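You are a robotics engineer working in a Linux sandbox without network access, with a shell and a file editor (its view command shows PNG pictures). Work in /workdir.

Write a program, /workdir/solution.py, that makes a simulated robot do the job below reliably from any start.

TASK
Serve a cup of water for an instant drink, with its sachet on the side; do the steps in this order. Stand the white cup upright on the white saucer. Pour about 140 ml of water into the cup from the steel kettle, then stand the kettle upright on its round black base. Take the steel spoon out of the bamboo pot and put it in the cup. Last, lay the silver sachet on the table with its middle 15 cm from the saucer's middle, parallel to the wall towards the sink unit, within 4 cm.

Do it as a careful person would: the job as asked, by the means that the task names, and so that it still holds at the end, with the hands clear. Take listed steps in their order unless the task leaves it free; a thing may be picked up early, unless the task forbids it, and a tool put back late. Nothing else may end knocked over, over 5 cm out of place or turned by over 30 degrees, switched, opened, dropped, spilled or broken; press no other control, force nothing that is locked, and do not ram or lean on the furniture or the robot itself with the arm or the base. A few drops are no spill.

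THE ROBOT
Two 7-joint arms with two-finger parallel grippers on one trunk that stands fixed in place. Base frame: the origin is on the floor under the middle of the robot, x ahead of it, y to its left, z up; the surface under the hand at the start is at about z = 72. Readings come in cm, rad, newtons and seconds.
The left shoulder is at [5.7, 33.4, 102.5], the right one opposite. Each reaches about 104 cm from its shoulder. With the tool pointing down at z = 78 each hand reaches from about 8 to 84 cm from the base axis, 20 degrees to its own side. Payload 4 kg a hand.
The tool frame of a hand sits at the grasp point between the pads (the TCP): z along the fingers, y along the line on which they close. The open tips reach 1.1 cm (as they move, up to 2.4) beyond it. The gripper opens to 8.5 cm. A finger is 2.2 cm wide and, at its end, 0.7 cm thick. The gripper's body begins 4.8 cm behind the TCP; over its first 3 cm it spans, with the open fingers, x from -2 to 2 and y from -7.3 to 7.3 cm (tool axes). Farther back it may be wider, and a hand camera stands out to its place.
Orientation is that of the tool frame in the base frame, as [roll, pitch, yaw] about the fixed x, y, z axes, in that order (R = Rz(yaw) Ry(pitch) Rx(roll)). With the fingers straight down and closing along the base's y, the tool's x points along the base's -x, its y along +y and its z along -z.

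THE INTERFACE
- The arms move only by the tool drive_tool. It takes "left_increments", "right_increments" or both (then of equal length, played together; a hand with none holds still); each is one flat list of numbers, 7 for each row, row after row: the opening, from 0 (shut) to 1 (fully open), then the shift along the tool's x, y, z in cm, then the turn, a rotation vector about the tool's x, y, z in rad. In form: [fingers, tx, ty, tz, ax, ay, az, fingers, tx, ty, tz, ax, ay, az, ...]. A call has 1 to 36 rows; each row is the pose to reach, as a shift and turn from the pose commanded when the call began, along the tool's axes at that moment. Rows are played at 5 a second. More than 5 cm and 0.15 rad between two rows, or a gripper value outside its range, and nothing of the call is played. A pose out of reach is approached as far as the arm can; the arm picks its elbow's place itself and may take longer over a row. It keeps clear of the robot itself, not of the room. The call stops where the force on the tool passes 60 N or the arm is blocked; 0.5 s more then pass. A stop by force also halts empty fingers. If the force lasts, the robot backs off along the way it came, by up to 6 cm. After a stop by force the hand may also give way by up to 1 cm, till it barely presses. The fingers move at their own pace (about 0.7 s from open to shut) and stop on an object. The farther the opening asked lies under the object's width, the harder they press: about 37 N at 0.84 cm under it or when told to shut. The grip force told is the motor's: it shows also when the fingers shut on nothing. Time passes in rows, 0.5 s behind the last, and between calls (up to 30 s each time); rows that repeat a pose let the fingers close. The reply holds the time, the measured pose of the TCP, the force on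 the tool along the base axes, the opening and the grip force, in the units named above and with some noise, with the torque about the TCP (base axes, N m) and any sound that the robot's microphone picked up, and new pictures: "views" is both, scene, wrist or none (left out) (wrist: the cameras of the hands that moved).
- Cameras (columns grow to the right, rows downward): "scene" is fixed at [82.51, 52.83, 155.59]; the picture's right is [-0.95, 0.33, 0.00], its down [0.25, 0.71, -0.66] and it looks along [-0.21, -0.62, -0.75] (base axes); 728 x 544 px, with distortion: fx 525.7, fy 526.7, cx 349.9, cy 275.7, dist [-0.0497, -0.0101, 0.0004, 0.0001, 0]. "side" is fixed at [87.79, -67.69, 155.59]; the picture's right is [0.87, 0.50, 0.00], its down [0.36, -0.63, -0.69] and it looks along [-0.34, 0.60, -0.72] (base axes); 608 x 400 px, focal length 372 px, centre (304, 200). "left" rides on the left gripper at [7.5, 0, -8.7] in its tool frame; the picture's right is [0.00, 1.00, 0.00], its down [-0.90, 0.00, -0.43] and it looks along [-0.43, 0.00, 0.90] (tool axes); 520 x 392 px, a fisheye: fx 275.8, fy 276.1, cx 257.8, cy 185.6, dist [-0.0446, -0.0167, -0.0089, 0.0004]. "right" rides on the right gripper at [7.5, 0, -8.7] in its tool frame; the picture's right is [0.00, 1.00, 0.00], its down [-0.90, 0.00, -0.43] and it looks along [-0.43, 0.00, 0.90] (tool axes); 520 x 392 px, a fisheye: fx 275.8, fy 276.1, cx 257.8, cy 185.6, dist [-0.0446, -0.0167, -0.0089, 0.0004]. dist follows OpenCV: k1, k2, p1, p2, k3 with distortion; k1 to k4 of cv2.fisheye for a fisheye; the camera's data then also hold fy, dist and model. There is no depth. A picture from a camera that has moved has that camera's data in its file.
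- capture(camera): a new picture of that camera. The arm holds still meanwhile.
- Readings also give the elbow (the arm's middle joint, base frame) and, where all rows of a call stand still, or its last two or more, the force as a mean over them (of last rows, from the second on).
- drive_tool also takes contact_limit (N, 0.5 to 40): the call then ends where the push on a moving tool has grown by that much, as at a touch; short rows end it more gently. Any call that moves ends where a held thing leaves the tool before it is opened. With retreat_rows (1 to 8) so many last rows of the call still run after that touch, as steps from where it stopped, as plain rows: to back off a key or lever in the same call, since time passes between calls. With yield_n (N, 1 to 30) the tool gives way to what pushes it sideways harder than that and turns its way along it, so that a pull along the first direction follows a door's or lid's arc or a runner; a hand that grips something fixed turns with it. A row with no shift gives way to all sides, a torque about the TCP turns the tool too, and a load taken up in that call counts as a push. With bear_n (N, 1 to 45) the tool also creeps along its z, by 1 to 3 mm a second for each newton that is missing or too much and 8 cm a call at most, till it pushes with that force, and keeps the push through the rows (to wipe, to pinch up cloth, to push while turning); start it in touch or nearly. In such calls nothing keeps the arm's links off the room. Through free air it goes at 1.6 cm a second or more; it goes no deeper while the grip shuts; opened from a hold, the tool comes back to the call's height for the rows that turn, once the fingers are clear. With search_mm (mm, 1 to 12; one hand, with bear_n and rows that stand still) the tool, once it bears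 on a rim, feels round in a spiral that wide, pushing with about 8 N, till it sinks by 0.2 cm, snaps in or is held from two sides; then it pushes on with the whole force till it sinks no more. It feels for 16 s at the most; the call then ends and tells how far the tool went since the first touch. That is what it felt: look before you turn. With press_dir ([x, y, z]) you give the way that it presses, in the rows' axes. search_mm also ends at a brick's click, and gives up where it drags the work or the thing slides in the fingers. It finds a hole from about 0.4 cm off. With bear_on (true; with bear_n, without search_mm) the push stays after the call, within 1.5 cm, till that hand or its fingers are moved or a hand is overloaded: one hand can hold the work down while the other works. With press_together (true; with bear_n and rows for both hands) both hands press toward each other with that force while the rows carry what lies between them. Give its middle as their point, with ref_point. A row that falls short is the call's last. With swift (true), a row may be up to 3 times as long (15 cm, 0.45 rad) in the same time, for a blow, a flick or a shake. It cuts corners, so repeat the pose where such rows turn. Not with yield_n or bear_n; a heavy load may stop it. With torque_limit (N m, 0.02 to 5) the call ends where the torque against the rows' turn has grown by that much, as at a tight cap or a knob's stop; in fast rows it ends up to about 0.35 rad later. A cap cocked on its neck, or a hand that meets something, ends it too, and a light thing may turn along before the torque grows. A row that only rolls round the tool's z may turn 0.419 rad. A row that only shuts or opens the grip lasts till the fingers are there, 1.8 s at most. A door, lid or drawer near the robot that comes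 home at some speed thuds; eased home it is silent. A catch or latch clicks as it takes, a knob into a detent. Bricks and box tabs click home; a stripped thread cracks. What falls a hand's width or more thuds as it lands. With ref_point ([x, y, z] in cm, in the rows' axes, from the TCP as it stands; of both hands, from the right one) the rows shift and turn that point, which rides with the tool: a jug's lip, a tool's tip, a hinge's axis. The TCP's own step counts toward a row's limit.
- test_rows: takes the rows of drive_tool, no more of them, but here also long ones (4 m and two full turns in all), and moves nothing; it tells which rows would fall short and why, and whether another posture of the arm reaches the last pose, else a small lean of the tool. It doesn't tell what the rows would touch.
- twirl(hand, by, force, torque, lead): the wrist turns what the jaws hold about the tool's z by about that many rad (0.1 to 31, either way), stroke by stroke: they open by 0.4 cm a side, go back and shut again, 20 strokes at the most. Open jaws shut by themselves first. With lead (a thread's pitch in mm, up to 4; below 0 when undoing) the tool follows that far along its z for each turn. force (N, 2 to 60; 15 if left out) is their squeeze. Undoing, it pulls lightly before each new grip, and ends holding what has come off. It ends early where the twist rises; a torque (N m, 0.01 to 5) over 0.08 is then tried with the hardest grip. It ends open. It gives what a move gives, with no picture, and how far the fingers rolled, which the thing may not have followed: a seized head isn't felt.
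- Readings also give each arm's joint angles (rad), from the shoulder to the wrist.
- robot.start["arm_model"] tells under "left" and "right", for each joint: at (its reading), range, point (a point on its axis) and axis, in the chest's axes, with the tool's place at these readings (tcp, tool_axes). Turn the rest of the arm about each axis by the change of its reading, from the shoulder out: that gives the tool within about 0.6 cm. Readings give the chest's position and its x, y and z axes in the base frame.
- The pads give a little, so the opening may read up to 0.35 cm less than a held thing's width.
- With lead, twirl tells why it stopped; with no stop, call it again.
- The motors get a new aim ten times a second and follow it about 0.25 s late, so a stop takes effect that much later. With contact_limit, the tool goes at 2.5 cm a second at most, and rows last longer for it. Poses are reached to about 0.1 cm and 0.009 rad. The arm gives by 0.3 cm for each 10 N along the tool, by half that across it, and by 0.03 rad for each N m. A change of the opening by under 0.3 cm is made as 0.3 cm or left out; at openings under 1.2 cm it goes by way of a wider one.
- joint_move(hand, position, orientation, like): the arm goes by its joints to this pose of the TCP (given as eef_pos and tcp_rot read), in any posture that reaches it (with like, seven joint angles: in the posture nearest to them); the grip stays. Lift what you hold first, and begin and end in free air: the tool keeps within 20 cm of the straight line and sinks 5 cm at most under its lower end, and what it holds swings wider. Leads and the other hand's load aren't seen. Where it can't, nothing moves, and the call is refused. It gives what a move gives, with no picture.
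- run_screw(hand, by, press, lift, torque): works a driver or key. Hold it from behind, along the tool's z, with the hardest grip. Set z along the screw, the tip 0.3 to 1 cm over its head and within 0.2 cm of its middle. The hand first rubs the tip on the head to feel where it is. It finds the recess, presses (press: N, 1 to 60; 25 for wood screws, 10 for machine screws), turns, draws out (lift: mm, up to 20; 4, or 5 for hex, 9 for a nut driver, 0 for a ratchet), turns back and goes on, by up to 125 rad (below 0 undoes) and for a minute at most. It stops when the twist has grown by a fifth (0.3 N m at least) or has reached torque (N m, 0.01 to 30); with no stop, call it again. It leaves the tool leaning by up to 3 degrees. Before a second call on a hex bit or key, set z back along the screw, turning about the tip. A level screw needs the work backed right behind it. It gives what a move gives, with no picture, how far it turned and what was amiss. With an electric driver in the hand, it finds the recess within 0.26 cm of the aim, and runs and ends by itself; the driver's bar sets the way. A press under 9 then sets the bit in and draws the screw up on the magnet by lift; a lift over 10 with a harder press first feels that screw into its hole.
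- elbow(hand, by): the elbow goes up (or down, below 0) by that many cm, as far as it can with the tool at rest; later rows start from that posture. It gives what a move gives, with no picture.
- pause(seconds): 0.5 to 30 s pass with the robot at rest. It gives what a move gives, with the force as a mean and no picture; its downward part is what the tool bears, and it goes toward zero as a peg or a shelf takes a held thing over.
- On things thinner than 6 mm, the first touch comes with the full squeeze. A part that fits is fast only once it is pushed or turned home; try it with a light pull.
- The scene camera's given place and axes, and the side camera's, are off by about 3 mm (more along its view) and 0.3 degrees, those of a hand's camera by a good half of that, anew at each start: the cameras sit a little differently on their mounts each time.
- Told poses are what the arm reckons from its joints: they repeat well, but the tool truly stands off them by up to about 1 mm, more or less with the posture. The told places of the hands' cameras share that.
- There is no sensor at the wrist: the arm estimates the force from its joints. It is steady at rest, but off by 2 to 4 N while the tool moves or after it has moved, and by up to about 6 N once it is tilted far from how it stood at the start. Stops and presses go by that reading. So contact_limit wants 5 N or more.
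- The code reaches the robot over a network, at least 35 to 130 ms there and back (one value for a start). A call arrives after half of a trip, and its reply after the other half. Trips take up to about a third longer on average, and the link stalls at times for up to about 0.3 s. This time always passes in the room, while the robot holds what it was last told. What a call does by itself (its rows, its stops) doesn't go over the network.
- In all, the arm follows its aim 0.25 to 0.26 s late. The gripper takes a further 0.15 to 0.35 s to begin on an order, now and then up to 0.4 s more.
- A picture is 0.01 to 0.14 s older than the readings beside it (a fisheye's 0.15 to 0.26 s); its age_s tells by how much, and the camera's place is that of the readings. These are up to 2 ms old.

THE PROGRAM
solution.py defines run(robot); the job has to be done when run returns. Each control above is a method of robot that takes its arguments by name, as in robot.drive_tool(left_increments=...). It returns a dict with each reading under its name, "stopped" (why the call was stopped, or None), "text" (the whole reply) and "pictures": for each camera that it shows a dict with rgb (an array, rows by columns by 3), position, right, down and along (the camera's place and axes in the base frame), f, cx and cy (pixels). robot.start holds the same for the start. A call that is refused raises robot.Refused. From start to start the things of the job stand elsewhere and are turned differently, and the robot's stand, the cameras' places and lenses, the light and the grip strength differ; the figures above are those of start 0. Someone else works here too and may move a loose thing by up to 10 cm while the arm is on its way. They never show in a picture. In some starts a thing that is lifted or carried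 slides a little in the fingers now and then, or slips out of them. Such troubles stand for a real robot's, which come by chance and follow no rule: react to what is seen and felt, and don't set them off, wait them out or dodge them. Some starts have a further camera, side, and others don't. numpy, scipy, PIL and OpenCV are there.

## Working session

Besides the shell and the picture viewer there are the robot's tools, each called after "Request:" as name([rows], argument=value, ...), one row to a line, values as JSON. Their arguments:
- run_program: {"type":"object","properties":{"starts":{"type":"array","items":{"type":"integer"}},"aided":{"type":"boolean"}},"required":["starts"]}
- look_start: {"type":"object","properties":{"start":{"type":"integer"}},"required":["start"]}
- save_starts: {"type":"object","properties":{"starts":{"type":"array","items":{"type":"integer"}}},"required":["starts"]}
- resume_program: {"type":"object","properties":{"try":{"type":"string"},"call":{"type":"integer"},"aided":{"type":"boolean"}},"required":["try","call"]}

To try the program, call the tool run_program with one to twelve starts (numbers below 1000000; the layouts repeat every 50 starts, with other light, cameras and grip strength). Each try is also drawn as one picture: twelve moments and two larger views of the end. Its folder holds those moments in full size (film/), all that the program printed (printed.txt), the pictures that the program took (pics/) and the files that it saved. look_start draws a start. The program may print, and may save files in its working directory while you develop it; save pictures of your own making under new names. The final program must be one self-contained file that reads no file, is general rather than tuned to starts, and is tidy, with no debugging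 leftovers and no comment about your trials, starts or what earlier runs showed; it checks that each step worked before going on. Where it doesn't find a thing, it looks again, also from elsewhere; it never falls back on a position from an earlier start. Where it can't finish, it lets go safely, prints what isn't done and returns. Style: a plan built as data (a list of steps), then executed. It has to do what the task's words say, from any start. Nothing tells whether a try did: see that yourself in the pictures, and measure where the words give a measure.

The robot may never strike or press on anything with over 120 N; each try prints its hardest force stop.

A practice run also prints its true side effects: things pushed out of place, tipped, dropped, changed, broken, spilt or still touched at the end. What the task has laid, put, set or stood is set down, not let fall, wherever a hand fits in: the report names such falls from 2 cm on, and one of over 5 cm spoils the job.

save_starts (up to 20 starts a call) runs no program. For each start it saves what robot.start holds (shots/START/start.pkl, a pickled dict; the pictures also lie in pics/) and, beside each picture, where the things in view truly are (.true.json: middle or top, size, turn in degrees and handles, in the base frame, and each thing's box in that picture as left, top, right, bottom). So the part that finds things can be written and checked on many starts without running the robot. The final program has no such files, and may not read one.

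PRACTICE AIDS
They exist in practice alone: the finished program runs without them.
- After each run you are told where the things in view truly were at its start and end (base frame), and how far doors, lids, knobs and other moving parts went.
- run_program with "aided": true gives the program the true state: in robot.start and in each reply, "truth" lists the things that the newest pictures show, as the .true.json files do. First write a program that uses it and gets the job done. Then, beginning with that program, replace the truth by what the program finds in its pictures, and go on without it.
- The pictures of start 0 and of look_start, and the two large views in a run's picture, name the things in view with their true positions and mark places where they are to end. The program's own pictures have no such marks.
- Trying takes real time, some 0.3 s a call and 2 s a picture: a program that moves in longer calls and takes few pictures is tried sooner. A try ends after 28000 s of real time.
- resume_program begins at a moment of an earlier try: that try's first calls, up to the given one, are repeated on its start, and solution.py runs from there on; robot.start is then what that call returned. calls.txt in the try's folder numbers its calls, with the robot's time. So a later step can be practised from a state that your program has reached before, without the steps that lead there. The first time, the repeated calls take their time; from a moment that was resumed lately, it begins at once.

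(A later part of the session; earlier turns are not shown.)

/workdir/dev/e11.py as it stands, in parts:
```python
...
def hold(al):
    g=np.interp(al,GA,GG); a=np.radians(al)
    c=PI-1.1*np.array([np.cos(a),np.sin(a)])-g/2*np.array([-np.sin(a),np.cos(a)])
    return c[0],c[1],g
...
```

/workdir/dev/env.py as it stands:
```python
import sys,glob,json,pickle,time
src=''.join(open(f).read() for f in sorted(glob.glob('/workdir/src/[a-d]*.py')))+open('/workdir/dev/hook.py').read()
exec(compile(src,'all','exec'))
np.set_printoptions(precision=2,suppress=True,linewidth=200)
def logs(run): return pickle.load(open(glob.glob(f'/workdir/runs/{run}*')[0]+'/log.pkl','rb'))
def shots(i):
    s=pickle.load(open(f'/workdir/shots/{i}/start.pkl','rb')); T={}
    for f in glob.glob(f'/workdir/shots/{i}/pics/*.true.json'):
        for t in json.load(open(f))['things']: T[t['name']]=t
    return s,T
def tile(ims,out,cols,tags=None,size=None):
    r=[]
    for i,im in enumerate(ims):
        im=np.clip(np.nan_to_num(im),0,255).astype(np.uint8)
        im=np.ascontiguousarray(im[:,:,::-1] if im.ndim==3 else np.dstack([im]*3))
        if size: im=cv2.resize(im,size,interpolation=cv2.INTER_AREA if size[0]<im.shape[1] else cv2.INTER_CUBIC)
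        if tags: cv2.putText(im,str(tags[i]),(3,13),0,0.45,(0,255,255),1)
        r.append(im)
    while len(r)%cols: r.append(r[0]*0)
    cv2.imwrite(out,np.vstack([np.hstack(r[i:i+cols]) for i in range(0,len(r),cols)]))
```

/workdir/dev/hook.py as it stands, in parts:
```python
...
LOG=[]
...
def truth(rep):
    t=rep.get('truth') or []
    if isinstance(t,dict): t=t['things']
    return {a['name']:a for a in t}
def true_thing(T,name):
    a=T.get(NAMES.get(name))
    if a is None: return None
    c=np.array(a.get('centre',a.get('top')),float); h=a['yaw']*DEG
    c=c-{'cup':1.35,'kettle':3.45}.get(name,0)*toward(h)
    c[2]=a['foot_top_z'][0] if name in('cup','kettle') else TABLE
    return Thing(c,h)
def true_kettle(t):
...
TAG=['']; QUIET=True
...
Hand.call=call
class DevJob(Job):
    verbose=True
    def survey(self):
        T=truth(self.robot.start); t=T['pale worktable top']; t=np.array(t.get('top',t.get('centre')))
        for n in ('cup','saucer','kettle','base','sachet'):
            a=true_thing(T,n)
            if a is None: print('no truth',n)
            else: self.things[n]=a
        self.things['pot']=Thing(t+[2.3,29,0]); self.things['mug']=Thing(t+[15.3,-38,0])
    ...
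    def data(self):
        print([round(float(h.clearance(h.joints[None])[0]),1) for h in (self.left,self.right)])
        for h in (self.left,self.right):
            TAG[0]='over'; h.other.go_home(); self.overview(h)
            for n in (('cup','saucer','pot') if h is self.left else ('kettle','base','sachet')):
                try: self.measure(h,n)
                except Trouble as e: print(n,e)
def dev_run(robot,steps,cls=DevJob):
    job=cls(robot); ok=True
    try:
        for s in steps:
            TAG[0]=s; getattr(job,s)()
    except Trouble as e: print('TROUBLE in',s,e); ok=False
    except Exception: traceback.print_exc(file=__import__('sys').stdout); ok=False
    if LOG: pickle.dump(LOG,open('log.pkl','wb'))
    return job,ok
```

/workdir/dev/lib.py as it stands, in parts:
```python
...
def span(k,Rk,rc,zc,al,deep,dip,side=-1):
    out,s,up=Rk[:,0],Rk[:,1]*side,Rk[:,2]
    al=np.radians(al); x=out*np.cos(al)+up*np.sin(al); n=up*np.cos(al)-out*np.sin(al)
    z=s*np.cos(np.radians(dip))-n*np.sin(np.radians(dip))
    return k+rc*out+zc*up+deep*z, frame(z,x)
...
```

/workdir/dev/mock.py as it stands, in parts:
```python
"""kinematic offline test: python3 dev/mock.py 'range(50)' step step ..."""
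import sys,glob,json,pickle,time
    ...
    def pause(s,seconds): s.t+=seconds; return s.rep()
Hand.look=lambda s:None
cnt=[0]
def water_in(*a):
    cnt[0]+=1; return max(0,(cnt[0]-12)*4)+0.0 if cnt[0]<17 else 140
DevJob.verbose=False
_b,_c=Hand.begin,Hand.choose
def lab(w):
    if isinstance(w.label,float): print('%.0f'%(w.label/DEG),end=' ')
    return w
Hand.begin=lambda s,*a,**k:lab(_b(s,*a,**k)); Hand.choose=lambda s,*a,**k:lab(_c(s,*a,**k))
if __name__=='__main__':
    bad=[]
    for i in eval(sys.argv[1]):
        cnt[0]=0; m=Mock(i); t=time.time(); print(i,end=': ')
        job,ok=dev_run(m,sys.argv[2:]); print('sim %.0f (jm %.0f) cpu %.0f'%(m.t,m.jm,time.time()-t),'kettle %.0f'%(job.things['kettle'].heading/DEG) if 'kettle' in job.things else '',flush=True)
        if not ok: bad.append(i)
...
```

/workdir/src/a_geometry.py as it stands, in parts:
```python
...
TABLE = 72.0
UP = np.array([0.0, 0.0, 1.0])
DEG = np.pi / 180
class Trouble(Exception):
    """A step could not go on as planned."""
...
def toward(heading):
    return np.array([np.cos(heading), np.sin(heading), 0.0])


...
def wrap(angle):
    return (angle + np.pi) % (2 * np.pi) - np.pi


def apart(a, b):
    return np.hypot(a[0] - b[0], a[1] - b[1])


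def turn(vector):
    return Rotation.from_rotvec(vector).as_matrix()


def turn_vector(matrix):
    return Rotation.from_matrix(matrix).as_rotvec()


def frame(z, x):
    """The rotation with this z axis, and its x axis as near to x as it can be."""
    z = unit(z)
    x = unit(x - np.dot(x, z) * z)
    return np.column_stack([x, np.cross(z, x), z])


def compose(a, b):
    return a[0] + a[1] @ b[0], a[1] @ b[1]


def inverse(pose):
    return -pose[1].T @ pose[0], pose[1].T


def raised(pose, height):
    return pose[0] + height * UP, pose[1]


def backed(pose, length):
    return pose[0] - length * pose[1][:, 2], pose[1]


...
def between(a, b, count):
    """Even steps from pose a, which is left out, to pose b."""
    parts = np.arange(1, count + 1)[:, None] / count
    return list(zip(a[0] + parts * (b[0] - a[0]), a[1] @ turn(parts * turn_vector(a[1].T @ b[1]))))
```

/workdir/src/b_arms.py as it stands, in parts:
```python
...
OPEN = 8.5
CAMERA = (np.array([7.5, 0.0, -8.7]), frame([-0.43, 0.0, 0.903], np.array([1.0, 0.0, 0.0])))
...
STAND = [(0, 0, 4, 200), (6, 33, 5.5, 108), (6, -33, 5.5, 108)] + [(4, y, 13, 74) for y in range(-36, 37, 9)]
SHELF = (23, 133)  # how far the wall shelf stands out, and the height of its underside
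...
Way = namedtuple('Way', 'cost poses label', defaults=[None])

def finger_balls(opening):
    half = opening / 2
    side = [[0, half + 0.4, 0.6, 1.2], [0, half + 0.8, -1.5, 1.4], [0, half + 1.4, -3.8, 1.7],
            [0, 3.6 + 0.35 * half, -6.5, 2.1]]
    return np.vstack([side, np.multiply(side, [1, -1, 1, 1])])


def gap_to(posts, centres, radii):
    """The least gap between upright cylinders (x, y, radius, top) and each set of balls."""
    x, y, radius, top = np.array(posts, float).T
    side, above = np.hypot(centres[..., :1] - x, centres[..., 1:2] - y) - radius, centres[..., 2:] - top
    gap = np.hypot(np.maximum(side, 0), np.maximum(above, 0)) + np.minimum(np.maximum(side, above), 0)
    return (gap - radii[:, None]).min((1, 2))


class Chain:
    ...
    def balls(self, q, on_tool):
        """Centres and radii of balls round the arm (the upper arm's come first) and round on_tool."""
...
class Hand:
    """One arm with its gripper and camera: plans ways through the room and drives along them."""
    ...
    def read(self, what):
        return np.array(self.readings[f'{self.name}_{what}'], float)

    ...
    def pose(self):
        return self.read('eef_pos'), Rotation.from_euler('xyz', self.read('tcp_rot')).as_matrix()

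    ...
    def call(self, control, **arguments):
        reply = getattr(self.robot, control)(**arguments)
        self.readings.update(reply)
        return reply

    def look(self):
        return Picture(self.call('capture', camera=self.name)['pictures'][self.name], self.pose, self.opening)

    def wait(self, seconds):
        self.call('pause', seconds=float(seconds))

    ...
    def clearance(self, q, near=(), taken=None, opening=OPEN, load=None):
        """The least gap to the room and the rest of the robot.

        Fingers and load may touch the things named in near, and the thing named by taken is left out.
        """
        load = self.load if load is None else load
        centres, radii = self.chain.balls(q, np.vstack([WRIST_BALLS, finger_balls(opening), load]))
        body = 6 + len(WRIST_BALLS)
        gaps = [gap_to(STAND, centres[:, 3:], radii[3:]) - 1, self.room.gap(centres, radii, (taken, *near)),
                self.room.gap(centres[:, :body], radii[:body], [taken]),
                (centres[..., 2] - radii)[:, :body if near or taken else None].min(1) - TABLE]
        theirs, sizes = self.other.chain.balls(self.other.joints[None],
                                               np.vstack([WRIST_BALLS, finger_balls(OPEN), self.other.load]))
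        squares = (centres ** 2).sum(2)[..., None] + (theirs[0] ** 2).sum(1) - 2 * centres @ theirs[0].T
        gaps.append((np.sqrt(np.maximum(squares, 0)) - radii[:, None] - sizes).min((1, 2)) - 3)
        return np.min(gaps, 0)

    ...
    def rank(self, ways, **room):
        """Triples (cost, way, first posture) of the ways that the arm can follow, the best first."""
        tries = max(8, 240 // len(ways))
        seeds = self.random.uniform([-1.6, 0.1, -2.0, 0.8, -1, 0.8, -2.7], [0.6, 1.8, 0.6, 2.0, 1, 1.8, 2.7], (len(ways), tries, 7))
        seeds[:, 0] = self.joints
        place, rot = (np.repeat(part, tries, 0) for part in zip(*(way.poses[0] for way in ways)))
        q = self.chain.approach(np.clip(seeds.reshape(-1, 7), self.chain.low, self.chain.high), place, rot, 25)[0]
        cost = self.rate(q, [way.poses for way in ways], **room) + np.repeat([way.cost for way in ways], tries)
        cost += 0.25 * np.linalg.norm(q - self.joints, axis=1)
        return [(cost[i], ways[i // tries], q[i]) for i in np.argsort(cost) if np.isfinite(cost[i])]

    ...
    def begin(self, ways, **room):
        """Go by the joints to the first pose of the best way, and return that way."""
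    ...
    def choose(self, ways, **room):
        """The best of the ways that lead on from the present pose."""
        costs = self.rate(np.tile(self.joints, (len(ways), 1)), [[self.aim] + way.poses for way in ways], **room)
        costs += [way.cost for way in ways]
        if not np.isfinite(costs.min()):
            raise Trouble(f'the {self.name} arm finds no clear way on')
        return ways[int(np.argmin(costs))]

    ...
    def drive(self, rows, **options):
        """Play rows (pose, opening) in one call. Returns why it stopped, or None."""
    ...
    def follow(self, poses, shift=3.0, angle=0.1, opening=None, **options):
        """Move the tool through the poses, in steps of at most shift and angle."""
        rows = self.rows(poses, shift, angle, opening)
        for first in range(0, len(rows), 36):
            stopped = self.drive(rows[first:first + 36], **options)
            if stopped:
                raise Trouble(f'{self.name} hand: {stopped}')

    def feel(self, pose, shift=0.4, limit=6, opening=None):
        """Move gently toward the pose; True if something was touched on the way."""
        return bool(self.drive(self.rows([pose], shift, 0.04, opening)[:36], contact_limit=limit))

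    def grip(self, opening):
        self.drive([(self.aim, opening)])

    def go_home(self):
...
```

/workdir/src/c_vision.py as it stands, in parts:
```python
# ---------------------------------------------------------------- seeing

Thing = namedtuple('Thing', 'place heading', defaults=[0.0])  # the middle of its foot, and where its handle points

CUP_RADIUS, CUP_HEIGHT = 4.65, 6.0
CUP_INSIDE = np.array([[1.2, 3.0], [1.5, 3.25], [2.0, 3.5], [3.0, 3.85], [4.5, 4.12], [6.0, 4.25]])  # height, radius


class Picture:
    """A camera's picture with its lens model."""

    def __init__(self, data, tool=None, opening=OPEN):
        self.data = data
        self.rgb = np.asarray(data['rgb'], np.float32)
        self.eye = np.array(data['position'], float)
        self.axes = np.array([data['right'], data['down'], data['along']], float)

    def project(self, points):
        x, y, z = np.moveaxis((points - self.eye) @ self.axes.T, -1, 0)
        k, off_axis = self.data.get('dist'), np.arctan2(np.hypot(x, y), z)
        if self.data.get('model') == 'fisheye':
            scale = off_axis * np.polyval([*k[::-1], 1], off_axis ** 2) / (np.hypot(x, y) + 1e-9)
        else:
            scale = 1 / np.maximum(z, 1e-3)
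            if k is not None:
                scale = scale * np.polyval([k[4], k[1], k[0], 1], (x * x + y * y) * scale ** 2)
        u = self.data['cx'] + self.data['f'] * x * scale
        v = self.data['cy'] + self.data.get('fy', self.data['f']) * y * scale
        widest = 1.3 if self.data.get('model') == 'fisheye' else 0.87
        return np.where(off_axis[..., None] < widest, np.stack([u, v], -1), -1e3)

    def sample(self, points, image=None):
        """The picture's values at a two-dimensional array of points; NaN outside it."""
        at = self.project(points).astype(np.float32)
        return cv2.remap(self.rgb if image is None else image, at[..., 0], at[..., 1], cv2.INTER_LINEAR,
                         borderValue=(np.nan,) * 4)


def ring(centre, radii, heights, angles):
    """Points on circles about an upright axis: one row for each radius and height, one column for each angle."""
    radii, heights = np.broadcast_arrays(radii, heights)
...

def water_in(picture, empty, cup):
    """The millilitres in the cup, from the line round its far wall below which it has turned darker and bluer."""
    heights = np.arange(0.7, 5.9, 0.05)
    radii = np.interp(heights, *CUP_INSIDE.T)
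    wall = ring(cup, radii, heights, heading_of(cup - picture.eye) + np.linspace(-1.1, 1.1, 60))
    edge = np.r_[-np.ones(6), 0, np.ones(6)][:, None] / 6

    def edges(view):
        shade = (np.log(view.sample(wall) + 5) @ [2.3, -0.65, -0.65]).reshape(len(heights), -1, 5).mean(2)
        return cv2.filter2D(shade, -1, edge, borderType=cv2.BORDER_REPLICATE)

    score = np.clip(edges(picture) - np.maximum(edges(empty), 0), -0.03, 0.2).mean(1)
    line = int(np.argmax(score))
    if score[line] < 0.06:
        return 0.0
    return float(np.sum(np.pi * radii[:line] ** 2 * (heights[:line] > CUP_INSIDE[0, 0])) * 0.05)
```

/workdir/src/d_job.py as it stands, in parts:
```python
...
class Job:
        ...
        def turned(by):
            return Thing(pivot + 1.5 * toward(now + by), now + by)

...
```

View /workdir/pics/a.png

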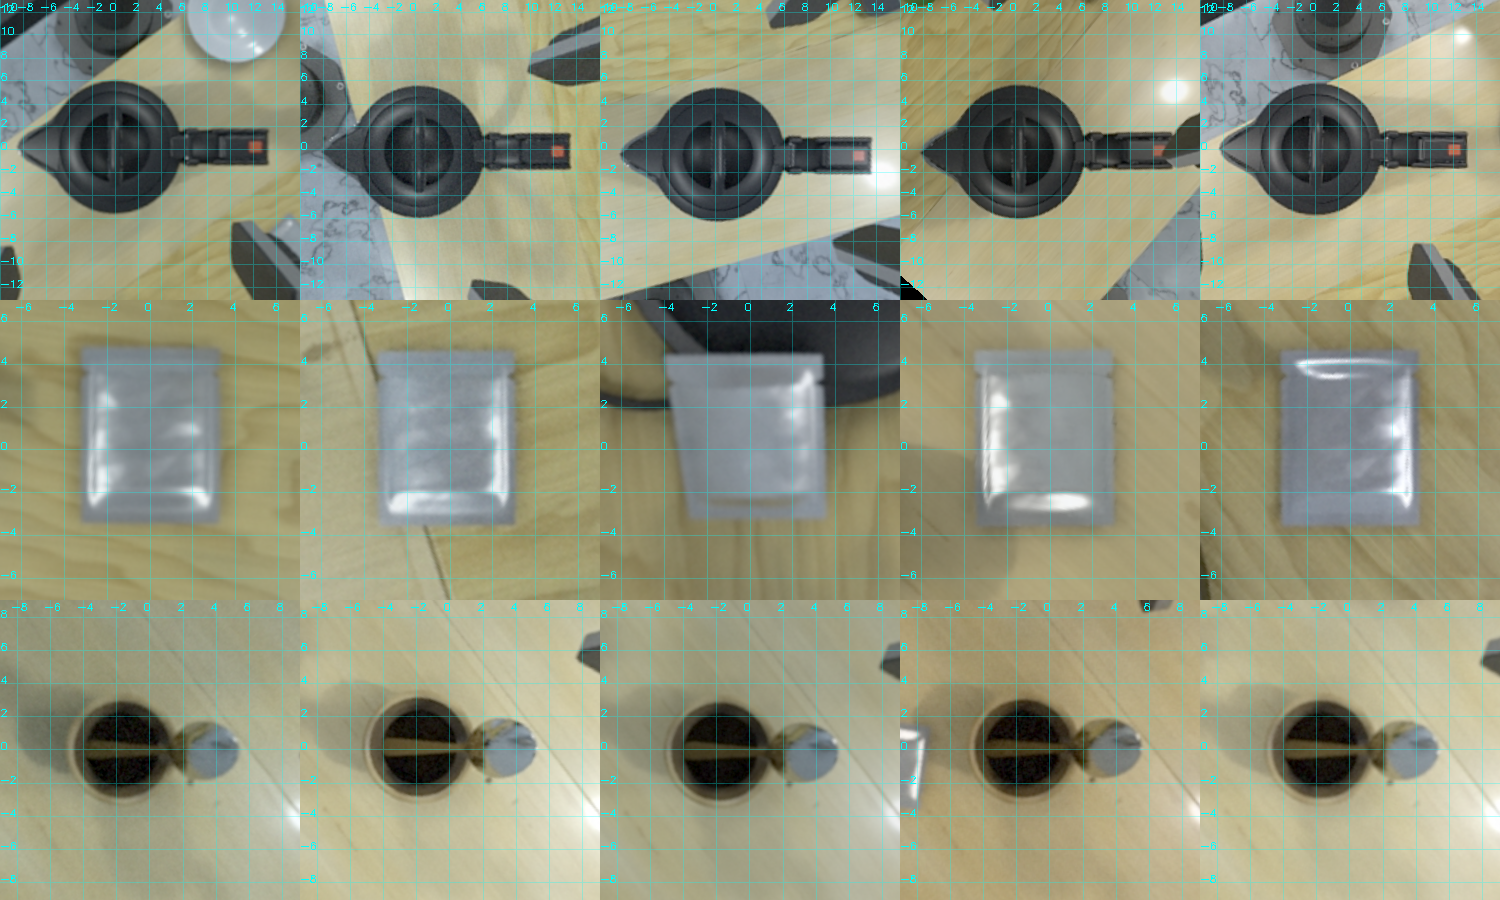

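```bash
cd /workdir
python3 - <<'E'
p='src/c_vision.py'; s=open(p).read()
tail=s[s.index("def water_in("):]
s='''# ---------------------------------------------------------------- seeing

Thing = namedtuple('Thing', 'place heading', defaults=[0.0])  # the middle of its foot, and the way its x axis points
# Points in a thing's frame where a cue holds. With normals they lie on an outline, outside which it does not hold.
Part = namedtuple('Part', 'cue weight points normals', defaults=[None])

CUP_INSIDE = np.array([[1.2, 3.0], [1.5, 3.25], [2.0, 3.5], [3.0, 3.85], [4.5, 4.12], [6.0, 4.25]])  # height, radius


def ring(centre, radii, heights, angles):
    """Points on circles about an upright axis: one row for each radius and height, one column for each angle."""
    radii, heights = np.broadcast_arrays(radii, heights)
    outward = np.stack([np.cos(angles), np.sin(angles), 0 * angles], -1)
    return centre + radii[:, None, None] * outward + heights[:, None, None] * UP


def circle(radius, height, count=24):
    outward = ring(0, [1.0], [0.0], np.arange(count) * 2 * np.pi / count)[0]
    return radius * outward + height * UP, outward


def sides(*corners, count=8, to_left=np.array([0.0, 0.0, 1.0])):
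    """Points and normals along a line through the corners on a thing's left side, and along its mirror image."""
    corners = np.array(corners, float)
    at = np.linspace(0, len(corners) - 1, 2 * count + 1)[1::2]
    steps = np.diff(corners, axis=0)[at.astype(int)]
    points, normals = corners[at.astype(int)] + steps * (at % 1)[:, None], np.cross(to_left, steps)
    normals /= np.linalg.norm(normals, axis=1, keepdims=True)
    return np.vstack([points, points * [1, -1, 1]]), np.vstack([normals, normals * [1, -1, 1]])


# How each thing looks from above. The first two parts are the same whichever way it is turned.
LOOKS = {
    'saucer': [Part('pale', 4, *circle(7.2, 1.8)), Part('pale', 1, circle(3.5, 1, 8)[0])],
    'cup': [Part('pale', 4, *circle(4.65, 5.8)), Part('pale', 1, circle(2, 5, 8)[0]),
            Part('pale', 1.5, *sides([5.4, 0.6, 4.9], [7.1, 0.6, 4.9], count=3))],
    'rim': [Part('light', 1, *circle(4.68, 5.9, 48)), Part('shade', 1, *circle(4.22, 5.9, 48))],
    'kettle': [Part('black', 4, *circle(5.75, 20.3)), Part('black', 1, circle(3, 20.6, 8)[0]),
               Part('black', 2, *sides([7, 1.6, 20.6], [12.6, 1.6, 20.6], count=5)),
               Part('black', 1, *sides([-8, 0.4, 19.9], [-5.3, 2.6, 20.1], count=3))],
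    'base': [Part('black', 4, *circle(9, 1.5)), Part('black', 1, circle(4.5, 1.6, 8)[0])],
    'pot': [Part('dark', 4, *circle(3.6, 10)), Part('dark', 1, circle(1.5, 10, 8)[0])],
    'mug': [Part('green', 1, circle(3.2, 2, 8)[0]), Part('green', 1, circle(3.2, 5, 8)[0])],
    'sachet': [Part('pale', 0.5, *circle(3.9, 0.5)), Part('pale', 1, circle(1.8, 0.8, 8)[0]),
               Part('pale', 4, *sides([-3.25, 0, 0.5], [-3.25, 4.1, 0.5], [0, 4.1, 0.5], [3.25, 4.1, 0.5],
                                      [3.25, 0, 0.5], count=12))],
}


class Picture:
    """A hand camera's picture, and cues from -1 to 1 that tell the things from the wooden table."""

    def __init__(self, data, tool, opening):
        self.data = data
        self.rgb = np.asarray(data['rgb'], np.float32)
        self.eye = np.array(data['position'], float)
        self.axes = np.array([data['right'], data['down'], data['along']], float)
        self.clear = self.beside_fingers(tool, opening)
        red, green, blue = np.moveaxis(cv2.GaussianBlur(self.rgb, (0, 0), 0.8) + 5, -1, 0)
        warm, tint, light = np.log(red / blue), np.log(green / red), red + green + blue
        lit = self.clear & (light > 0.6 * np.median(light[self.clear]))
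        wood = lit & (warm > np.percentile(warm[lit], 80) - 0.2)
        warm, tint, light = warm - np.median(warm[wood]), tint - np.median(tint[wood]), light / np.median(light[wood])
        grey, bright = (-0.29 - warm) / 0.12, np.log(light / cv2.GaussianBlur(light, (0, 0), 5)) / 0.15
        cues = {'wood': np.minimum(-grey, (light - 0.3) / 0.1), 'grey': grey, 'light': bright, 'shade': -bright,
                'pale': np.minimum(np.minimum(grey, (light - 0.42) / 0.12), (0.3 - tint) / 0.08),
                'black': np.minimum(grey + 1, (0.55 - light) / 0.2), 'dark': (0.5 - light) / 0.15,
                'bare': (light - 0.2) / 0.1, 'green': np.minimum((tint - 0.35) / 0.1, (light - 0.2) / 0.1)}
        self.cues = {name: (np.clip(cue, -1, 1) * self.clear).astype(np.float32) for name, cue in cues.items()}

    def beside_fingers(self, tool, opening):
        """The pixels that show the room, not the gripper or the lens's dark corners."""
        height, width = self.rgb.shape[:2]
        half, tip = opening / 2, 2.7 - 1.3 * opening / OPEN
        side = np.array([[2, 1, -4.2], [-1.3, half - 0.4, -2], [-1.3, half - 0.4, tip], [1.5, half - 0.4, tip],
                         [1.5, half + 1.4, tip], [1.8, half + 2.6, -1.5], [2.5, 8.5, -4.5]])
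        line = self.project(tool[0] + np.vstack([side[::-1] * [1, -1, 1], side]) @ tool[1].T)
        clear = cv2.circle(np.zeros((height, width), np.uint8), (width // 2, height // 2), int(0.5 * width), 1, -1)
        return cv2.fillPoly(clear, [np.vstack([[0, height], line, [width, height]]).astype(np.int32)], 0) > 0

    def project(self, points):
        x, y, z = np.moveaxis((points - self.eye) @ self.axes.T, -1, 0)
        aside = np.hypot(x, y) + 1e-9
        angle = np.minimum(np.arctan2(aside, z), 1.35)
        scale = angle * np.polyval([*self.data['dist'][::-1], 1], angle ** 2) / aside
        return np.stack([self.data['cx'] + self.data['f'] * x * scale, self.data['cy'] + self.data['fy'] * y * scale], -1)

    def sample(self, image, points):
        """The image's values at a two-dimensional array of points; 0 outside it."""
        return cv2.remap(image, self.project(points).astype(np.float32), None, cv2.INTER_LINEAR)

    def match(self, parts, places, headings, margin):
        """How well a thing at each of these places, so turned, agrees with the picture: from -1 to 1."""
        cos, sin = np.cos(headings)[:, None], np.sin(headings)[:, None]

        def mean(cue, points):
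            x, y, z = points.T
            there = places[:, None] + np.stack([cos * x - sin * y, sin * x + cos * y, z + 0 * cos], -1)
            return self.sample(self.cues[cue], there).mean(1)

        scores = [mean(cue, points) if normals is None else
                  (mean(cue, points - margin * normals) - mean(cue, points + margin * normals)) / 2
                  for cue, _, points, normals in parts]
        return np.average(scores, 0, [part.weight for part in parts])


def agreement(pictures, parts, places, headings, margin):
    return np.sqrt(sum(np.maximum(picture.match(parts, places, headings, margin), 0) ** 2 for picture in pictures))


def fit(pictures, parts, guess, reach, turns=True):
    """The best match within reach of the guess, ever finer: (thing, how well it agrees)."""
    place, heading = guess
    for step, margin, angle in ((0.7, 0.7, 0.26), (0.3, 0.45, 0.07), (0.12, 0.25, 0.025), (0.04, 0.16, 0.008)):
        coarse = step == 0.7
        shifts = np.arange(-int(reach / step), int(reach / step) + 1) if coarse else np.arange(-3, 4)
        angles = np.arange(-12, 12) if coarse else np.arange(-3, 4)
        x, y, a = (part.ravel() for part in np.meshgrid(shifts * step, shifts * step, angles * angle if turns else [0]))
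        places, headings = place + np.c_[x, y, 0 * x], heading + a
        scores = agreement(pictures, parts, places, headings, margin)
        best = np.flatnonzero(scores >= scores.max() - 0.004) if not coarse else [np.argmax(scores)]
        place, heading = places[best].mean(0), headings[best].mean()
    return Thing(place, wrap(heading)), agreement(pictures, parts, place[None], np.array([heading]), 0.45)[0]


def search(pictures, parts, places):
    """The best match at any of these places: (thing, how well it agrees)."""
    scores, found = agreement(pictures, parts[:2], places, np.zeros(len(places)), 1.0), []
    for _ in range(3):
        best = places[np.argmax(scores)]
        found.append(fit(pictures, parts, Thing(best), 1.5, len(parts) > 2))
        scores[np.linalg.norm(places - best, axis=1) < 5] = 0
    return max(found, key=lambda match: match[1])


def table_span(pictures):
    """The x of the table's front edge and of the wall behind it."""
    xs, ys = np.arange(5, 135, 0.5), np.arange(-45, 40, 2.0)
    grid = np.stack(np.broadcast_arrays(xs[:, None], ys, TABLE), -1)
    wood = np.max([picture.sample(picture.cues['wood'], grid) for picture in pictures], 0)
    inside = np.cumsum((wood > 0.3).mean(1) - 0.35)
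    wall = int(np.argmax(inside))
    return xs[np.argmin(inside[:wall + 1])], xs[wall]


'''+tail
s=s.replace("view.sample(wall)","view.sample(view.rgb, wall)")
open(p,'w').write(s)
E
cat >> dev/env.py <<'E'
def pic_of(l):
    st=l['state']; h=l['cam']
    return Picture(l['pic'],(np.array(st[h+'_eef_pos']),Rotation.from_euler('xyz',st[h+'_tcp_rot']).as_matrix()),st[h+'_opening'])
def start_pics(s): return [pic_of(dict(state=s,cam=h,pic=s['pictures'][h])) for h in ('left','right')]
def true_all(T):
    t=T['pale worktable top']; t=np.array(t.get('top',t.get('centre')))
    D={n:true_thing(T,n) for n in ('saucer','cup','kettle','base','sachet')}
    if D['sachet']: D['sachet']=Thing(D['sachet'].place+0.6*toward(D['sachet'].heading+np.pi/2),D['sachet'].heading)
    D['pot']=Thing(t+[2.3,29,0]); D['mug']=Thing(t+[15.3,-38,0]); return D,t
E
cat > dev/vtest.py <<'E'
exec(open('dev/env.py').read())
from collections import defaultdict
S=defaultdict(list)
for s in (102,107,116,122,126,134,140,113,128,136,144,105):
    L=logs(f'022_start{s}'); D,t=true_all(shots(s%50)[1])
    over=[pic_of(l) for l in L if l['tag']=='over']; t0=time.process_time()
    edge,wall=table_span(over); out='%d span %.1f %.1f'%(s,edge-t[0]+36.75,wall-t[0]-36.75)
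    x,y=np.meshgrid(np.arange(edge+3,wall-2,1.3),np.arange(-60,62,1.3)); places=np.c_[x.ravel(),y.ravel(),np.full(x.size,TABLE)]
    for n in D:
        a,sc=search(over,LOOKS[n],places); out+=' %s %.1f/%.2f'%(n[:3],apart(a.place,D[n].place),sc)
        for l in L:
            if l['tag']==n:
                b,sc=fit([pic_of(l)],LOOKS[n],a,2,len(LOOKS[n])>2); dh=wrap(b.heading-D[n].heading) if len(LOOKS[n])>2 else 0
                S[n].append([*(b.place-D[n].place)[:2],(wrap(2*dh)/2 if n=='sachet' else dh)/DEG,sc])
    print(out,'cpu %.1f'%(time.process_time()-t0))
for n,v in S.items():
    v=np.array(v); print(n,'mean',v.mean(0),'sd',v.std(0),'max',np.abs(v).max(0)[:3],'min score %.2f'%v[:,3].min())
E
OMP_NUM_THREADS=1 python3 dev/vtest.py
```

```text
102 span -1.0 0.5 sau 0.6/0.70 cup 0.3/0.82 ket 0.2/0.83 bas 0.4/1.09 sac 0.6/1.45 pot 0.2/1.50 mug 1.8/0.97 cpu 0.7
107 span -0.5 0.0 sau 0.4/0.90 cup 0.2/0.84 ket 27.2/0.87 bas 0.3/1.34 sac 0.2/1.11 pot 0.1/1.82 mug 1.9/1.33 cpu 0.7
116 span -1.0 0.0 sau 0.7/1.22 cup 0.3/1.14 ket 0.3/0.81 bas 1.1/0.74 sac 0.1/1.21 pot 0.5/1.48 mug 1.5/1.18 cpu 0.7
122 span -0.5 0.0 sau 0.6/0.82 cup 0.4/0.84 ket 31.2/0.72 bas 0.6/1.01 sac 0.5/1.25 pot 0.3/1.82 mug 1.6/1.35 cpu 0.7
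126 span -1.0 -0.0 sau 0.3/1.39 cup 0.5/0.73 ket 0.7/0.87 bas 0.7/1.07 sac 35.3/0.74 pot 0.5/1.50 mug 1.5/1.16 cpu 0.7
134 span -1.0 0.0 sau 0.2/1.39 cup 0.3/1.08 ket 0.4/0.88 bas 0.8/1.06 sac 0.3/1.40 pot 0.4/1.54 mug 1.8/1.21 cpu 0.7
140 span -1.0 0.0 sau 0.2/1.31 cup 0.2/1.09 ket 0.5/1.06 bas 0.5/1.05 sac 42.8/0.75 pot 0.2/1.52 mug 1.6/1.09 cpu 0.7
113 span -1.0 0.0 sau 0.5/1.29 cup 0.1/0.95 ket 0.5/1.00 bas 0.6/1.26 sac 0.2/1.49 pot 0.3/1.49 mug 1.8/1.40 cpu 0.7
128 span -1.0 0.5 sau 0.4/1.17 cup 0.1/1.05 ket 0.0/0.88 bas 0.1/1.16 sac 0.1/1.38 pot 0.1/1.53 mug 1.7/1.16 cpu 0.7
136 span -1.0 -0.5 sau 0.7/1.38 cup 0.6/1.10 ket 0.6/0.91 bas 0.9/1.41 sac 37.9/0.84 pot 0.7/1.51 mug 1.3/1.06 cpu 0.7
144 span -1.0 0.5 sau 0.3/1.33 cup 0.1/1.14 ket 0.3/0.71 bas 0.4/1.03 sac 0.2/1.26 pot 0.2/1.55 mug 1.6/1.18 cpu 0.7
105 span -1.0 0.0 sau 0.3/1.49 cup 0.2/1.31 ket 0.1/0.85 bas 0.5/1.29 sac 38.1/0.76 pot 0.2/1.55 mug 1.6/1.03 cpu 0.7
saucer mean [-0.01 -0.03  0.    0.92] sd [0.16 0.19 0.   0.07] max [0.27 0.36 0.  ] min score 0.77
cup mean [-0.03 -0.09 -0.17  0.93] sd [0.12 0.15 1.01 0.03] max [0.28 0.45 1.69] min score 0.84
kettle mean [ 4.52  1.27 11.67  0.74] sd [10.53  3.16 46.63  0.32] max [ 28.13  11.01 164.65] min score 0.01
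base mean [-0.19  0.18  0.    0.6 ] sd [0.2  0.46 0.   0.08] max [0.5  0.78 0.  ] min score 0.51
sachet mean [-11.37   3.74  -2.77   0.66] sd [16.35  9.09 21.86  0.41] max [39.15 26.09 65.9 ] min score 0.00
pot mean [-0.02 -0.01  0.    0.89] sd [0.12 0.13 0.   0.02] max [0.27 0.25 0.  ] min score 0.84
```

```bash
cd /workdir && cat > /tmp/t.py <<'E'
exec(open('dev/env.py').read())
ims=[];tags=[]
for s in (107,126,105):
    for l in logs(f'022_start{s}'):
        if l['tag']=='over':
            P=pic_of(l); im=255*(P.rgb/255)**0.7; im[~P.clear]*=[1,0.6,0.6]; ims.append(im); tags.append(s)
tile(ims,'pics/a.png',4,tags,(390,294))
for n,R0,h in (('base',9,1.5),('saucer',7.2,1.8),('cup',4.65,5.8),('pot',3.6,10),('kettle',5.75,20.3)):
    out=[]
    for R in R0+np.arange(-0.8,0.5,0.2):
        sc=[]
        for s in (102,107,116,122,126,134):
            l=[l for l in logs(f'022_start{s}') if l['tag']==n][0]; D,t=true_all(shots(s%50)[1])
            sc.append(fit([pic_of(l)],[Part(LOOKS[n][0].cue,1,*circle(R,h))],D[n],0.7,False)[0]); sc[-1]=pic_of(l).match([Part(LOOKS[n][0].cue,1,*circle(R,h))],sc[-1].place[None],np.zeros(1),0.15)[0]
        out.append('%.2f:%.2f'%(R,np.mean(sc)))
    print(n,*out)
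E
python3 /tmp/t.py
```

```text
base 8.20:0.19 8.40:0.20 8.60:0.22 8.80:0.25 9.00:0.30 9.20:0.39 9.40:0.69
saucer 6.40:0.23 6.60:0.25 6.80:0.29 7.00:0.35 7.20:0.50 7.40:0.85 7.60:0.45
cup 3.85:0.22 4.05:0.25 4.25:0.29 4.45:0.38 4.65:0.58 4.85:0.81 5.05:0.39
pot 2.80:0.27 3.00:0.31 3.20:0.36 3.40:0.60 3.60:0.72 3.80:0.36 4.00:0.31
kettle 4.95:0.22 5.15:0.28 5.35:0.32 5.55:0.39 5.75:0.75 5.95:0.37 6.15:0.28
```

View /workdir/pics/a.png

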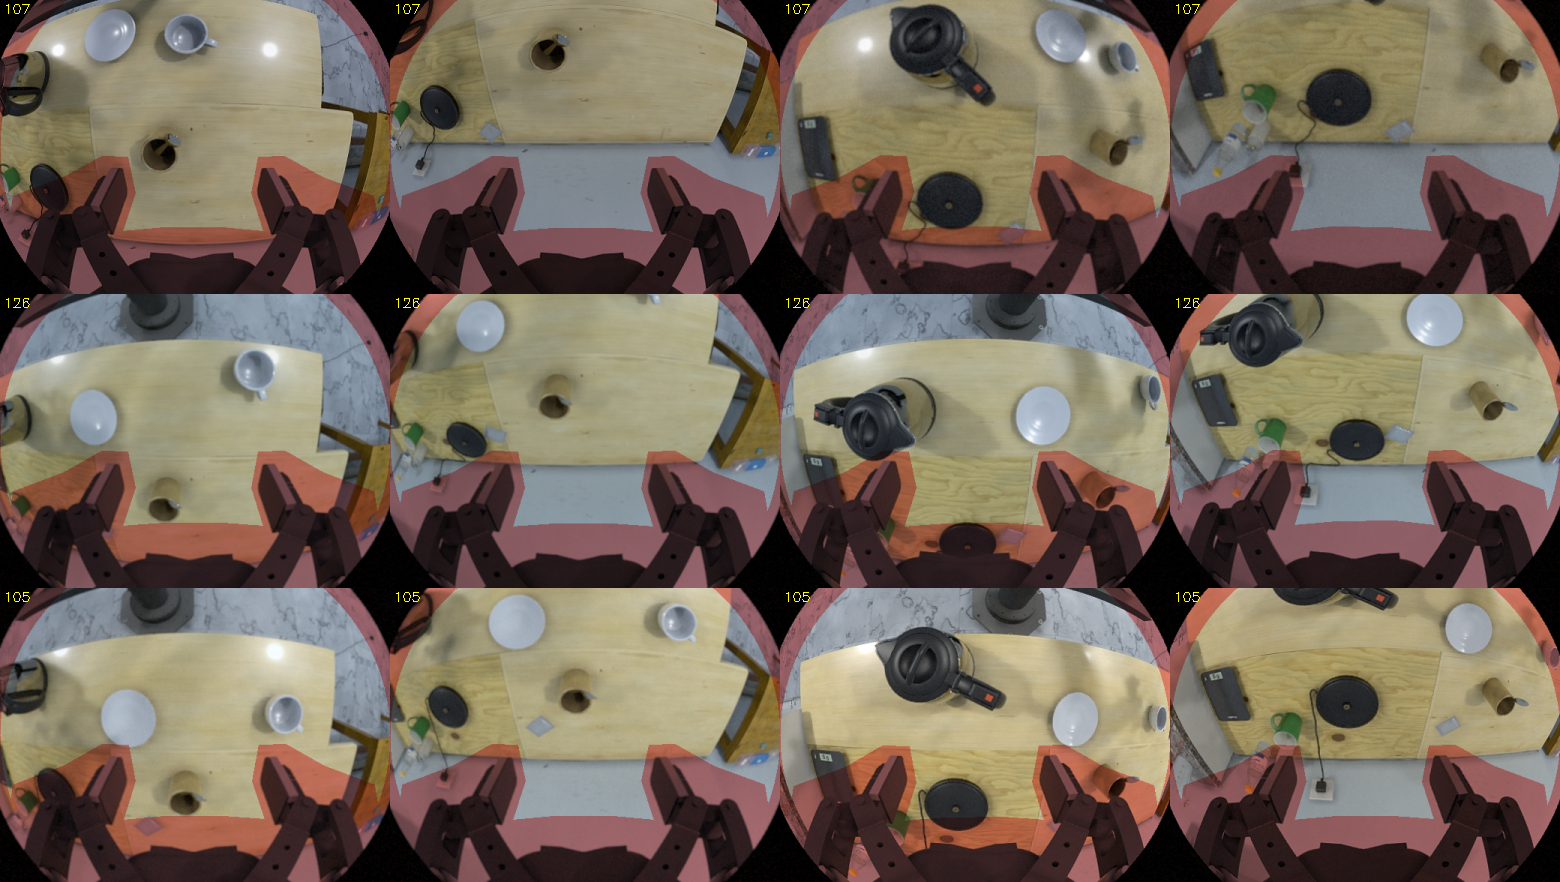

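```bash
cd /workdir && cp -r src /tmp/src_old && python3 - <<'E'
p='src/c_vision.py'; s=open(p).read()
s=s.replace("circle(7.2, 1.8)","circle(7.4, 1.8)").replace("circle(4.65, 5.8)","circle(4.8, 5.8)").replace("circle(9, 1.5)","circle(9.5, 1.5)").replace("circle(3.6, 10)","circle(3.55, 10)")
s=s.replace("""                                      [3.25, 0, 0.5], count=12))],
}
""","""                                      [3.25, 0, 0.5], count=12))],
    'leaning spoon': [Part('bare', 1, *sides([-2.8, 0.75, 1.0], [2.2, 0.3, 8.5])),
                      Part('grey', 1, *sides([5.2, 1.8, 12.8], [6.2, 1.4, 14.4], [6.8, 0, 15.1], count=4))],
    'spoon': [Part('grey', 1, *sides([-8.6, 0.7, 0.4], [2.6, 0.3, 1], count=10)),
              Part('grey', 1, *sides([3.2, 0.5, 1], [4.4, 1.5, 1], [6, 1.8, 1], [7.8, 1.3, 1], [8.8, 0, 1], count=8))],
    'stirring spoon': [Part('grey', 1, *sides([7.6, 0.55, 8.4], [11.6, 0.7, 11.1]))],
}
ROUND = ('saucer', 'rim', 'base', 'pot', 'mug')
""")
s=s.replace("# How each thing looks from above. The first two parts are the same whichever way it is turned.","# How each thing looks from above.")
s=s.replace('''    def project(self, points):''','''    def hide(self, points, cues=None):
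        """Draw no conclusions from the part of the picture that these points span."""
        hull = cv2.convexHull(self.project(points).astype(np.int32))
        for name in cues or self.cues:
            cv2.fillConvexPoly(self.cues[name], hull, 0)

    def project(self, points):''')
a=s.index("def fit("); b=s.index("def table_span")
s=s[:a]+'''def spread(shifts, angles):
    x, y, angle = (part.ravel() for part in np.meshgrid(shifts, shifts, angles))
    return np.c_[x, y, 0 * x], angle


def refine(pictures, look, guess):
    """The best match close to the guess, in ever finer steps: (thing, how well it agrees)."""
    (place, heading), steps = guess, np.arange(-3, 4)
    for step, margin, angle in ((0.45, 0.6, 0.09), (0.2, 0.35, 0.04), (0.07, 0.2, 0.012)):
        shifts, angles = spread(steps * step, [0] if look in ROUND else steps * angle)
        scores = agreement(pictures, LOOKS[look], place + shifts, heading + angles, margin)
        best = scores >= scores.max() - 0.004
        place, heading = place + shifts[best].mean(0), heading + angles[best].mean()
    return Thing(place, wrap(heading)), agreement(pictures, LOOKS[look], place[None], np.array([heading]), 0.45)[0]


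def search(pictures, look, places):
    """The best match near any of these places, turned whichever way: (thing, how well it agrees)."""
    parts, turns = LOOKS[look], np.zeros(1) if look in ROUND else np.arange(24) * 15 * DEG
    if 'spoon' not in look:  # the other things' first two parts are round, which narrows the places down quickly
        places = places[np.argsort(-agreement(pictures, parts[:2], places, np.zeros(len(places)), 1.0))[:40]]
    scores = np.array([agreement(pictures, parts, places, np.full(len(places), heading), 0.9) for heading in turns])
    found = []
    for _ in range(3):
        row, column = np.unravel_index(np.argmax(scores), scores.shape)
        found.append(refine(pictures, look, Thing(places[column], turns[row])))
        scores[np.ix_(np.abs(wrap(turns - turns[row])) < 0.6, np.linalg.norm(places - places[column], axis=1) < 3)] = 0
    return max(found, key=lambda match: match[1])


'''+s[b:]
open(p,'w').write(s)

p='src/b_arms.py'; s=open(p).read()
s=s.replace('''def finger_balls(opening):''','''def fingertip(opening):
    """How far the fingers' ends reach beyond the TCP."""
    return 2.35 - 1.25 * (opening / OPEN) ** 2.5


def finger_balls(opening):''')
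s=s.replace(".min(1) - TABLE]",".min(1) - self.room.floor]")
open(p,'w').write(s)
E
cat > src/d_job.py <<'E'
# ---------------------------------------------------------------- the room

# Upright cylinders round each thing: (offset along its x, radius, height).
SHAPES = {'cup': [(0, 4.9, 6.2), (6.2, 1.4, 5.8)], 'saucer': [(0, 7.5, 1.9)], 'base': [(0, 9.6, 2.0)],
          'kettle': [(0, 8.3, 3), (0, 7.8, 12), (0, 6.8, 22.3), (-7, 1.6, 20.3), (8.5, 1.8, 22.3), (11, 1.8, 22.3),
                     (13.5, 1.7, 19.5)],
          'pot': [(0, 4.3, 10.2)], 'mug': [(0, 6.5, 9.8)], 'sachet': [(0, 4.8, 1.3)],
          'leaning spoon': [(5, 2.4, 16)], 'spoon': [(6, 2.8, 1.5), (-6, 2.8, 1.5)],
          'stirring spoon': [(6, 1.5, 8.5), (8.5, 1.5, 10), (11, 1.5, 12)]}
TALLEST = 24


def on_table(place, height=0.0):
    return np.array([place[0], place[1], TABLE + height])


def pose_of(thing):
    return thing.place, turn(thing.heading * UP)


class Room:
    """Where the things are believed to be. Until they are known, the floor lies above the tallest of them."""

    def __init__(self):
        self.things = {}
        self.edge, self.wall, self.floor = 20.0, 90.0, TABLE + TALLEST

    def posts(self, name):
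        place, heading = self.things[name]
        return [(*(place + out * toward(heading))[:2], radius, place[2] + top) for out, radius, top in SHAPES[name]]

    def gap(self, centres, radii, but=()):
        """The least gap from each set of balls to the wall, its shelf and the things not named in but."""
        to_wall = self.wall - centres[..., 0]
        to_shelf = np.maximum(to_wall - SHELF[0], SHELF[1] - centres[..., 2])
        gap = (np.minimum(to_wall, to_shelf) - radii).min(1)
        posts = [post for name in self.things if name not in but for post in self.posts(name)]
        return np.minimum(gap, gap_to(posts, centres, radii)) if posts else gap

    def passage(self, balls, poses, but):
        """What it costs to carry a thing made of these balls through the poses: more the nearer it passes others."""
        fine = [pose for a, b in zip(poses, poses[1:]) for pose in between(a, b, 10)]
        centres = np.array([place + balls[:, :3] @ rot.T for place, rot in fine])
        gap = min(self.gap(centres, balls[:, 3], but).min(), gap_to(STAND, centres, balls[:, 3]).min())
        return 2 * max(0, 3 - gap) ** 2 if gap > -1 else np.inf

    def places(self, step, inset=2):
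        x, y = np.meshgrid(np.arange(self.edge + inset, self.wall - inset, step), np.arange(-55, 60, step))
        return np.c_[x.ravel(), y.ravel(), np.full(x.size, TABLE)]

    def free_places(self, radius, near, count, but=()):
        """Places on the table with this much room round them, those closest to near first."""
        places = self.places(5, radius)
        places = places[(self.gap(places[:, None], np.array([radius]), but) > 0) & (np.abs(places[:, 1]) < 40)]
        return places[np.argsort(np.linalg.norm(places - near, axis=1))[:count]]

    def hide(self, picture, names):
        """Keep these things from being taken for another one. What lies on the base stays in view."""
        angles = np.arange(12) * 30 * DEG
        for name in names:
            foot = self.things[name].place[2] if 'spoon' not in name else None
            for x, y, radius, top in self.posts(name):
                points = ring(np.array([x, y, 0]), [radius + 0.3], [foot or top - 3, top], angles)
                picture.hide(points.reshape(-1, 3), ['black', 'dark', 'grey'] if name == 'base' else None)


# ---------------------------------------------------------------- holds and views

def pinch(point, lean, flip, opening, beyond):
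    """The tool's pose in a thing's frame when it closes along y on the point, with the fingers' ends beyond it.

    It comes from above with the wrist leant toward x. The camera is on that side, or on the other with flip.
    """
    rot = frame(-UP * np.cos(lean) - toward(0) * np.sin(lean), toward(np.pi * flip))
    return backed((np.array(point, float), rot), fingertip(opening) - beyond)


def viewing(eye, target, up):
    """The tool's pose when its camera sees the target from eye, clear of the fingers, with up at the picture's top."""
    return compose((eye, frame(target - eye, up) @ turn([0, -0.15, 0])), inverse(CAMERA))


def views_of(target, distance, slants=(0.0, 0.25, 0.5, 0.75)):
    """Ways to a view of the target, the cheapest from straight above."""
    return [Way(6 * slant, [viewing(target + distance * (UP * np.cos(slant) + toward(side) * np.sin(slant)),
                                    target, up * toward(side))])
            for slant in slants for side in np.arange(0, 360, 30) * DEG for up in (1, -1)]


# The kettle's frame has its origin in the middle of the foot, x toward the handle and z up.
SPOUT, TOE = np.array([-8.3, 0.0, 19.8]), np.array([-8.0, 0.0, 0.0])
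KETTLE_BALLS = np.array([[0, 0, 8.3, 7.9], [0, 0, 15, 7], [-7, 0, 19, 1.8], [10, 0, 19.5, 2.8], [13.5, 0, 14, 2]]
                        + [[*(6.0 * toward(a) + 2.2 * UP), 2.3] for a in np.arange(8) * 45 * DEG])
LANDING_TILT, CARRY_TILT, HANGING, DRY, STEEPEST = np.array([7, 15, 53, 61, 80]) * DEG
POUR_HEADINGS = np.arange(130, 271, 10) * DEG
CROOK = np.array([12.15, 0.0, 16.05])
WEDGE, PINCH, HANDLE_WIDTH = 25 * DEG, 97 * DEG, 2.4
ROLLS, ROLL_OPENINGS = np.array([32, 35, 50, 65, 80, 100]) * DEG, [OPEN, 8.0, 6.2, 5.0, 4.2, 3.5]


def kettle_pose(place, heading, tilt=0.0, point=np.zeros(3)):
    """The kettle's pose with this point of it at place, tipped toward its spout by tilt."""
    rot = turn(heading * UP) @ turn([0, -tilt, 0])
    return place - rot @ point, rot


def handle_hold(roll=WEDGE, opening=OPEN):
    """The tool's pose in the kettle's frame when it comes from the side, one finger's edge at the loop's CROOK.

    At the roll WEDGE the other finger of the wide-open hand is under the handle's lower bend: the weight wedges the
    handle between the two as in a spanner, so no squeeze is needed. At the roll PINCH the pads lie flat on the handle.
    """
    rot = turn([0, -roll, 0]) @ frame([0, -1, 0], toward(0))
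    return CROOK + rot @ [-1.1, -opening / 2, 1.9 - fingertip(opening)], rot


def lift_path(kettle, tilt=CARRY_TILT):
    """The hand's poses from above the table into the wedged hold, and on until the kettle is in the air."""
    standing, hold = pose_of(kettle), handle_hold()
    loose = np.array([13.4, hold[0][1], 11.6]), handle_hold(45 * DEG)[1]
    tipped = compose(kettle_pose(standing[0] + standing[1] @ TOE, kettle.heading, tilt, TOE), hold)
    beside = compose(standing, backed(loose, 6.5))
    return [raised(backed(beside, 3), 14), beside, compose(standing, loose), compose(standing, hold),
            tipped, raised(tipped, 11)]


def pouring(cup, heading, tilt):
    """The kettle's pose at this tilt, with its spout over the cup and its foot clear of the table."""
    early = np.clip((45 * DEG - tilt) / (30 * DEG), 0, 1)
    spout = on_table(cup + (2.5 + 4 * early) * toward(heading), max(10, SPOUT[2] * np.cos(tilt) + 2.5 + 6 * early))
    return kettle_pose(spout, heading, tilt, SPOUT)


def pour_path(cup, heading):
    """The hand's poses from the kettle's arrival at the cup to its steepest tilt."""
    wedged, pinched = handle_hold(), handle_hold(PINCH, HANDLE_WIDTH)
    return ([compose(pouring(cup, heading, tilt), wedged) for tilt in (CARRY_TILT, 30 * DEG, HANGING)]
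            + [compose(pouring(cup, heading, tilt), pinched) for tilt in (HANGING, STEEPEST)])


# The spoon's frame has its origin under its middle as it lies hollow side up, and x toward the bowl.
SPOON_BALLS = np.array([[x, 0, 0.7, 0.7] for x in (-8, -4, 0)] + [[6, 0, 0.7, 2]])
SPOON_IN_POT = np.array([1.1, 0, 8.27]), frame([0.848, 0, -0.53], UP)
SPOON_IN_CUP = np.array([4.45, 0, 6.0]), frame([-0.574, 0, 0.819], -toward(0))
CUP_BALLS = np.array([[0, 0, 4, 4.8], [6, 0, 4.5, 1.5]])
SACHET_BALLS = np.array([[0, 0, 0.5, 0.5]] + [[x, y, 0.5, 0.5] for x in (-3, 3) for y in (-3.8, 3.8)])
SACHET_WIDTH = 6.5
SAUCER_WELL, BASE_TOP = 0.5, 1.6


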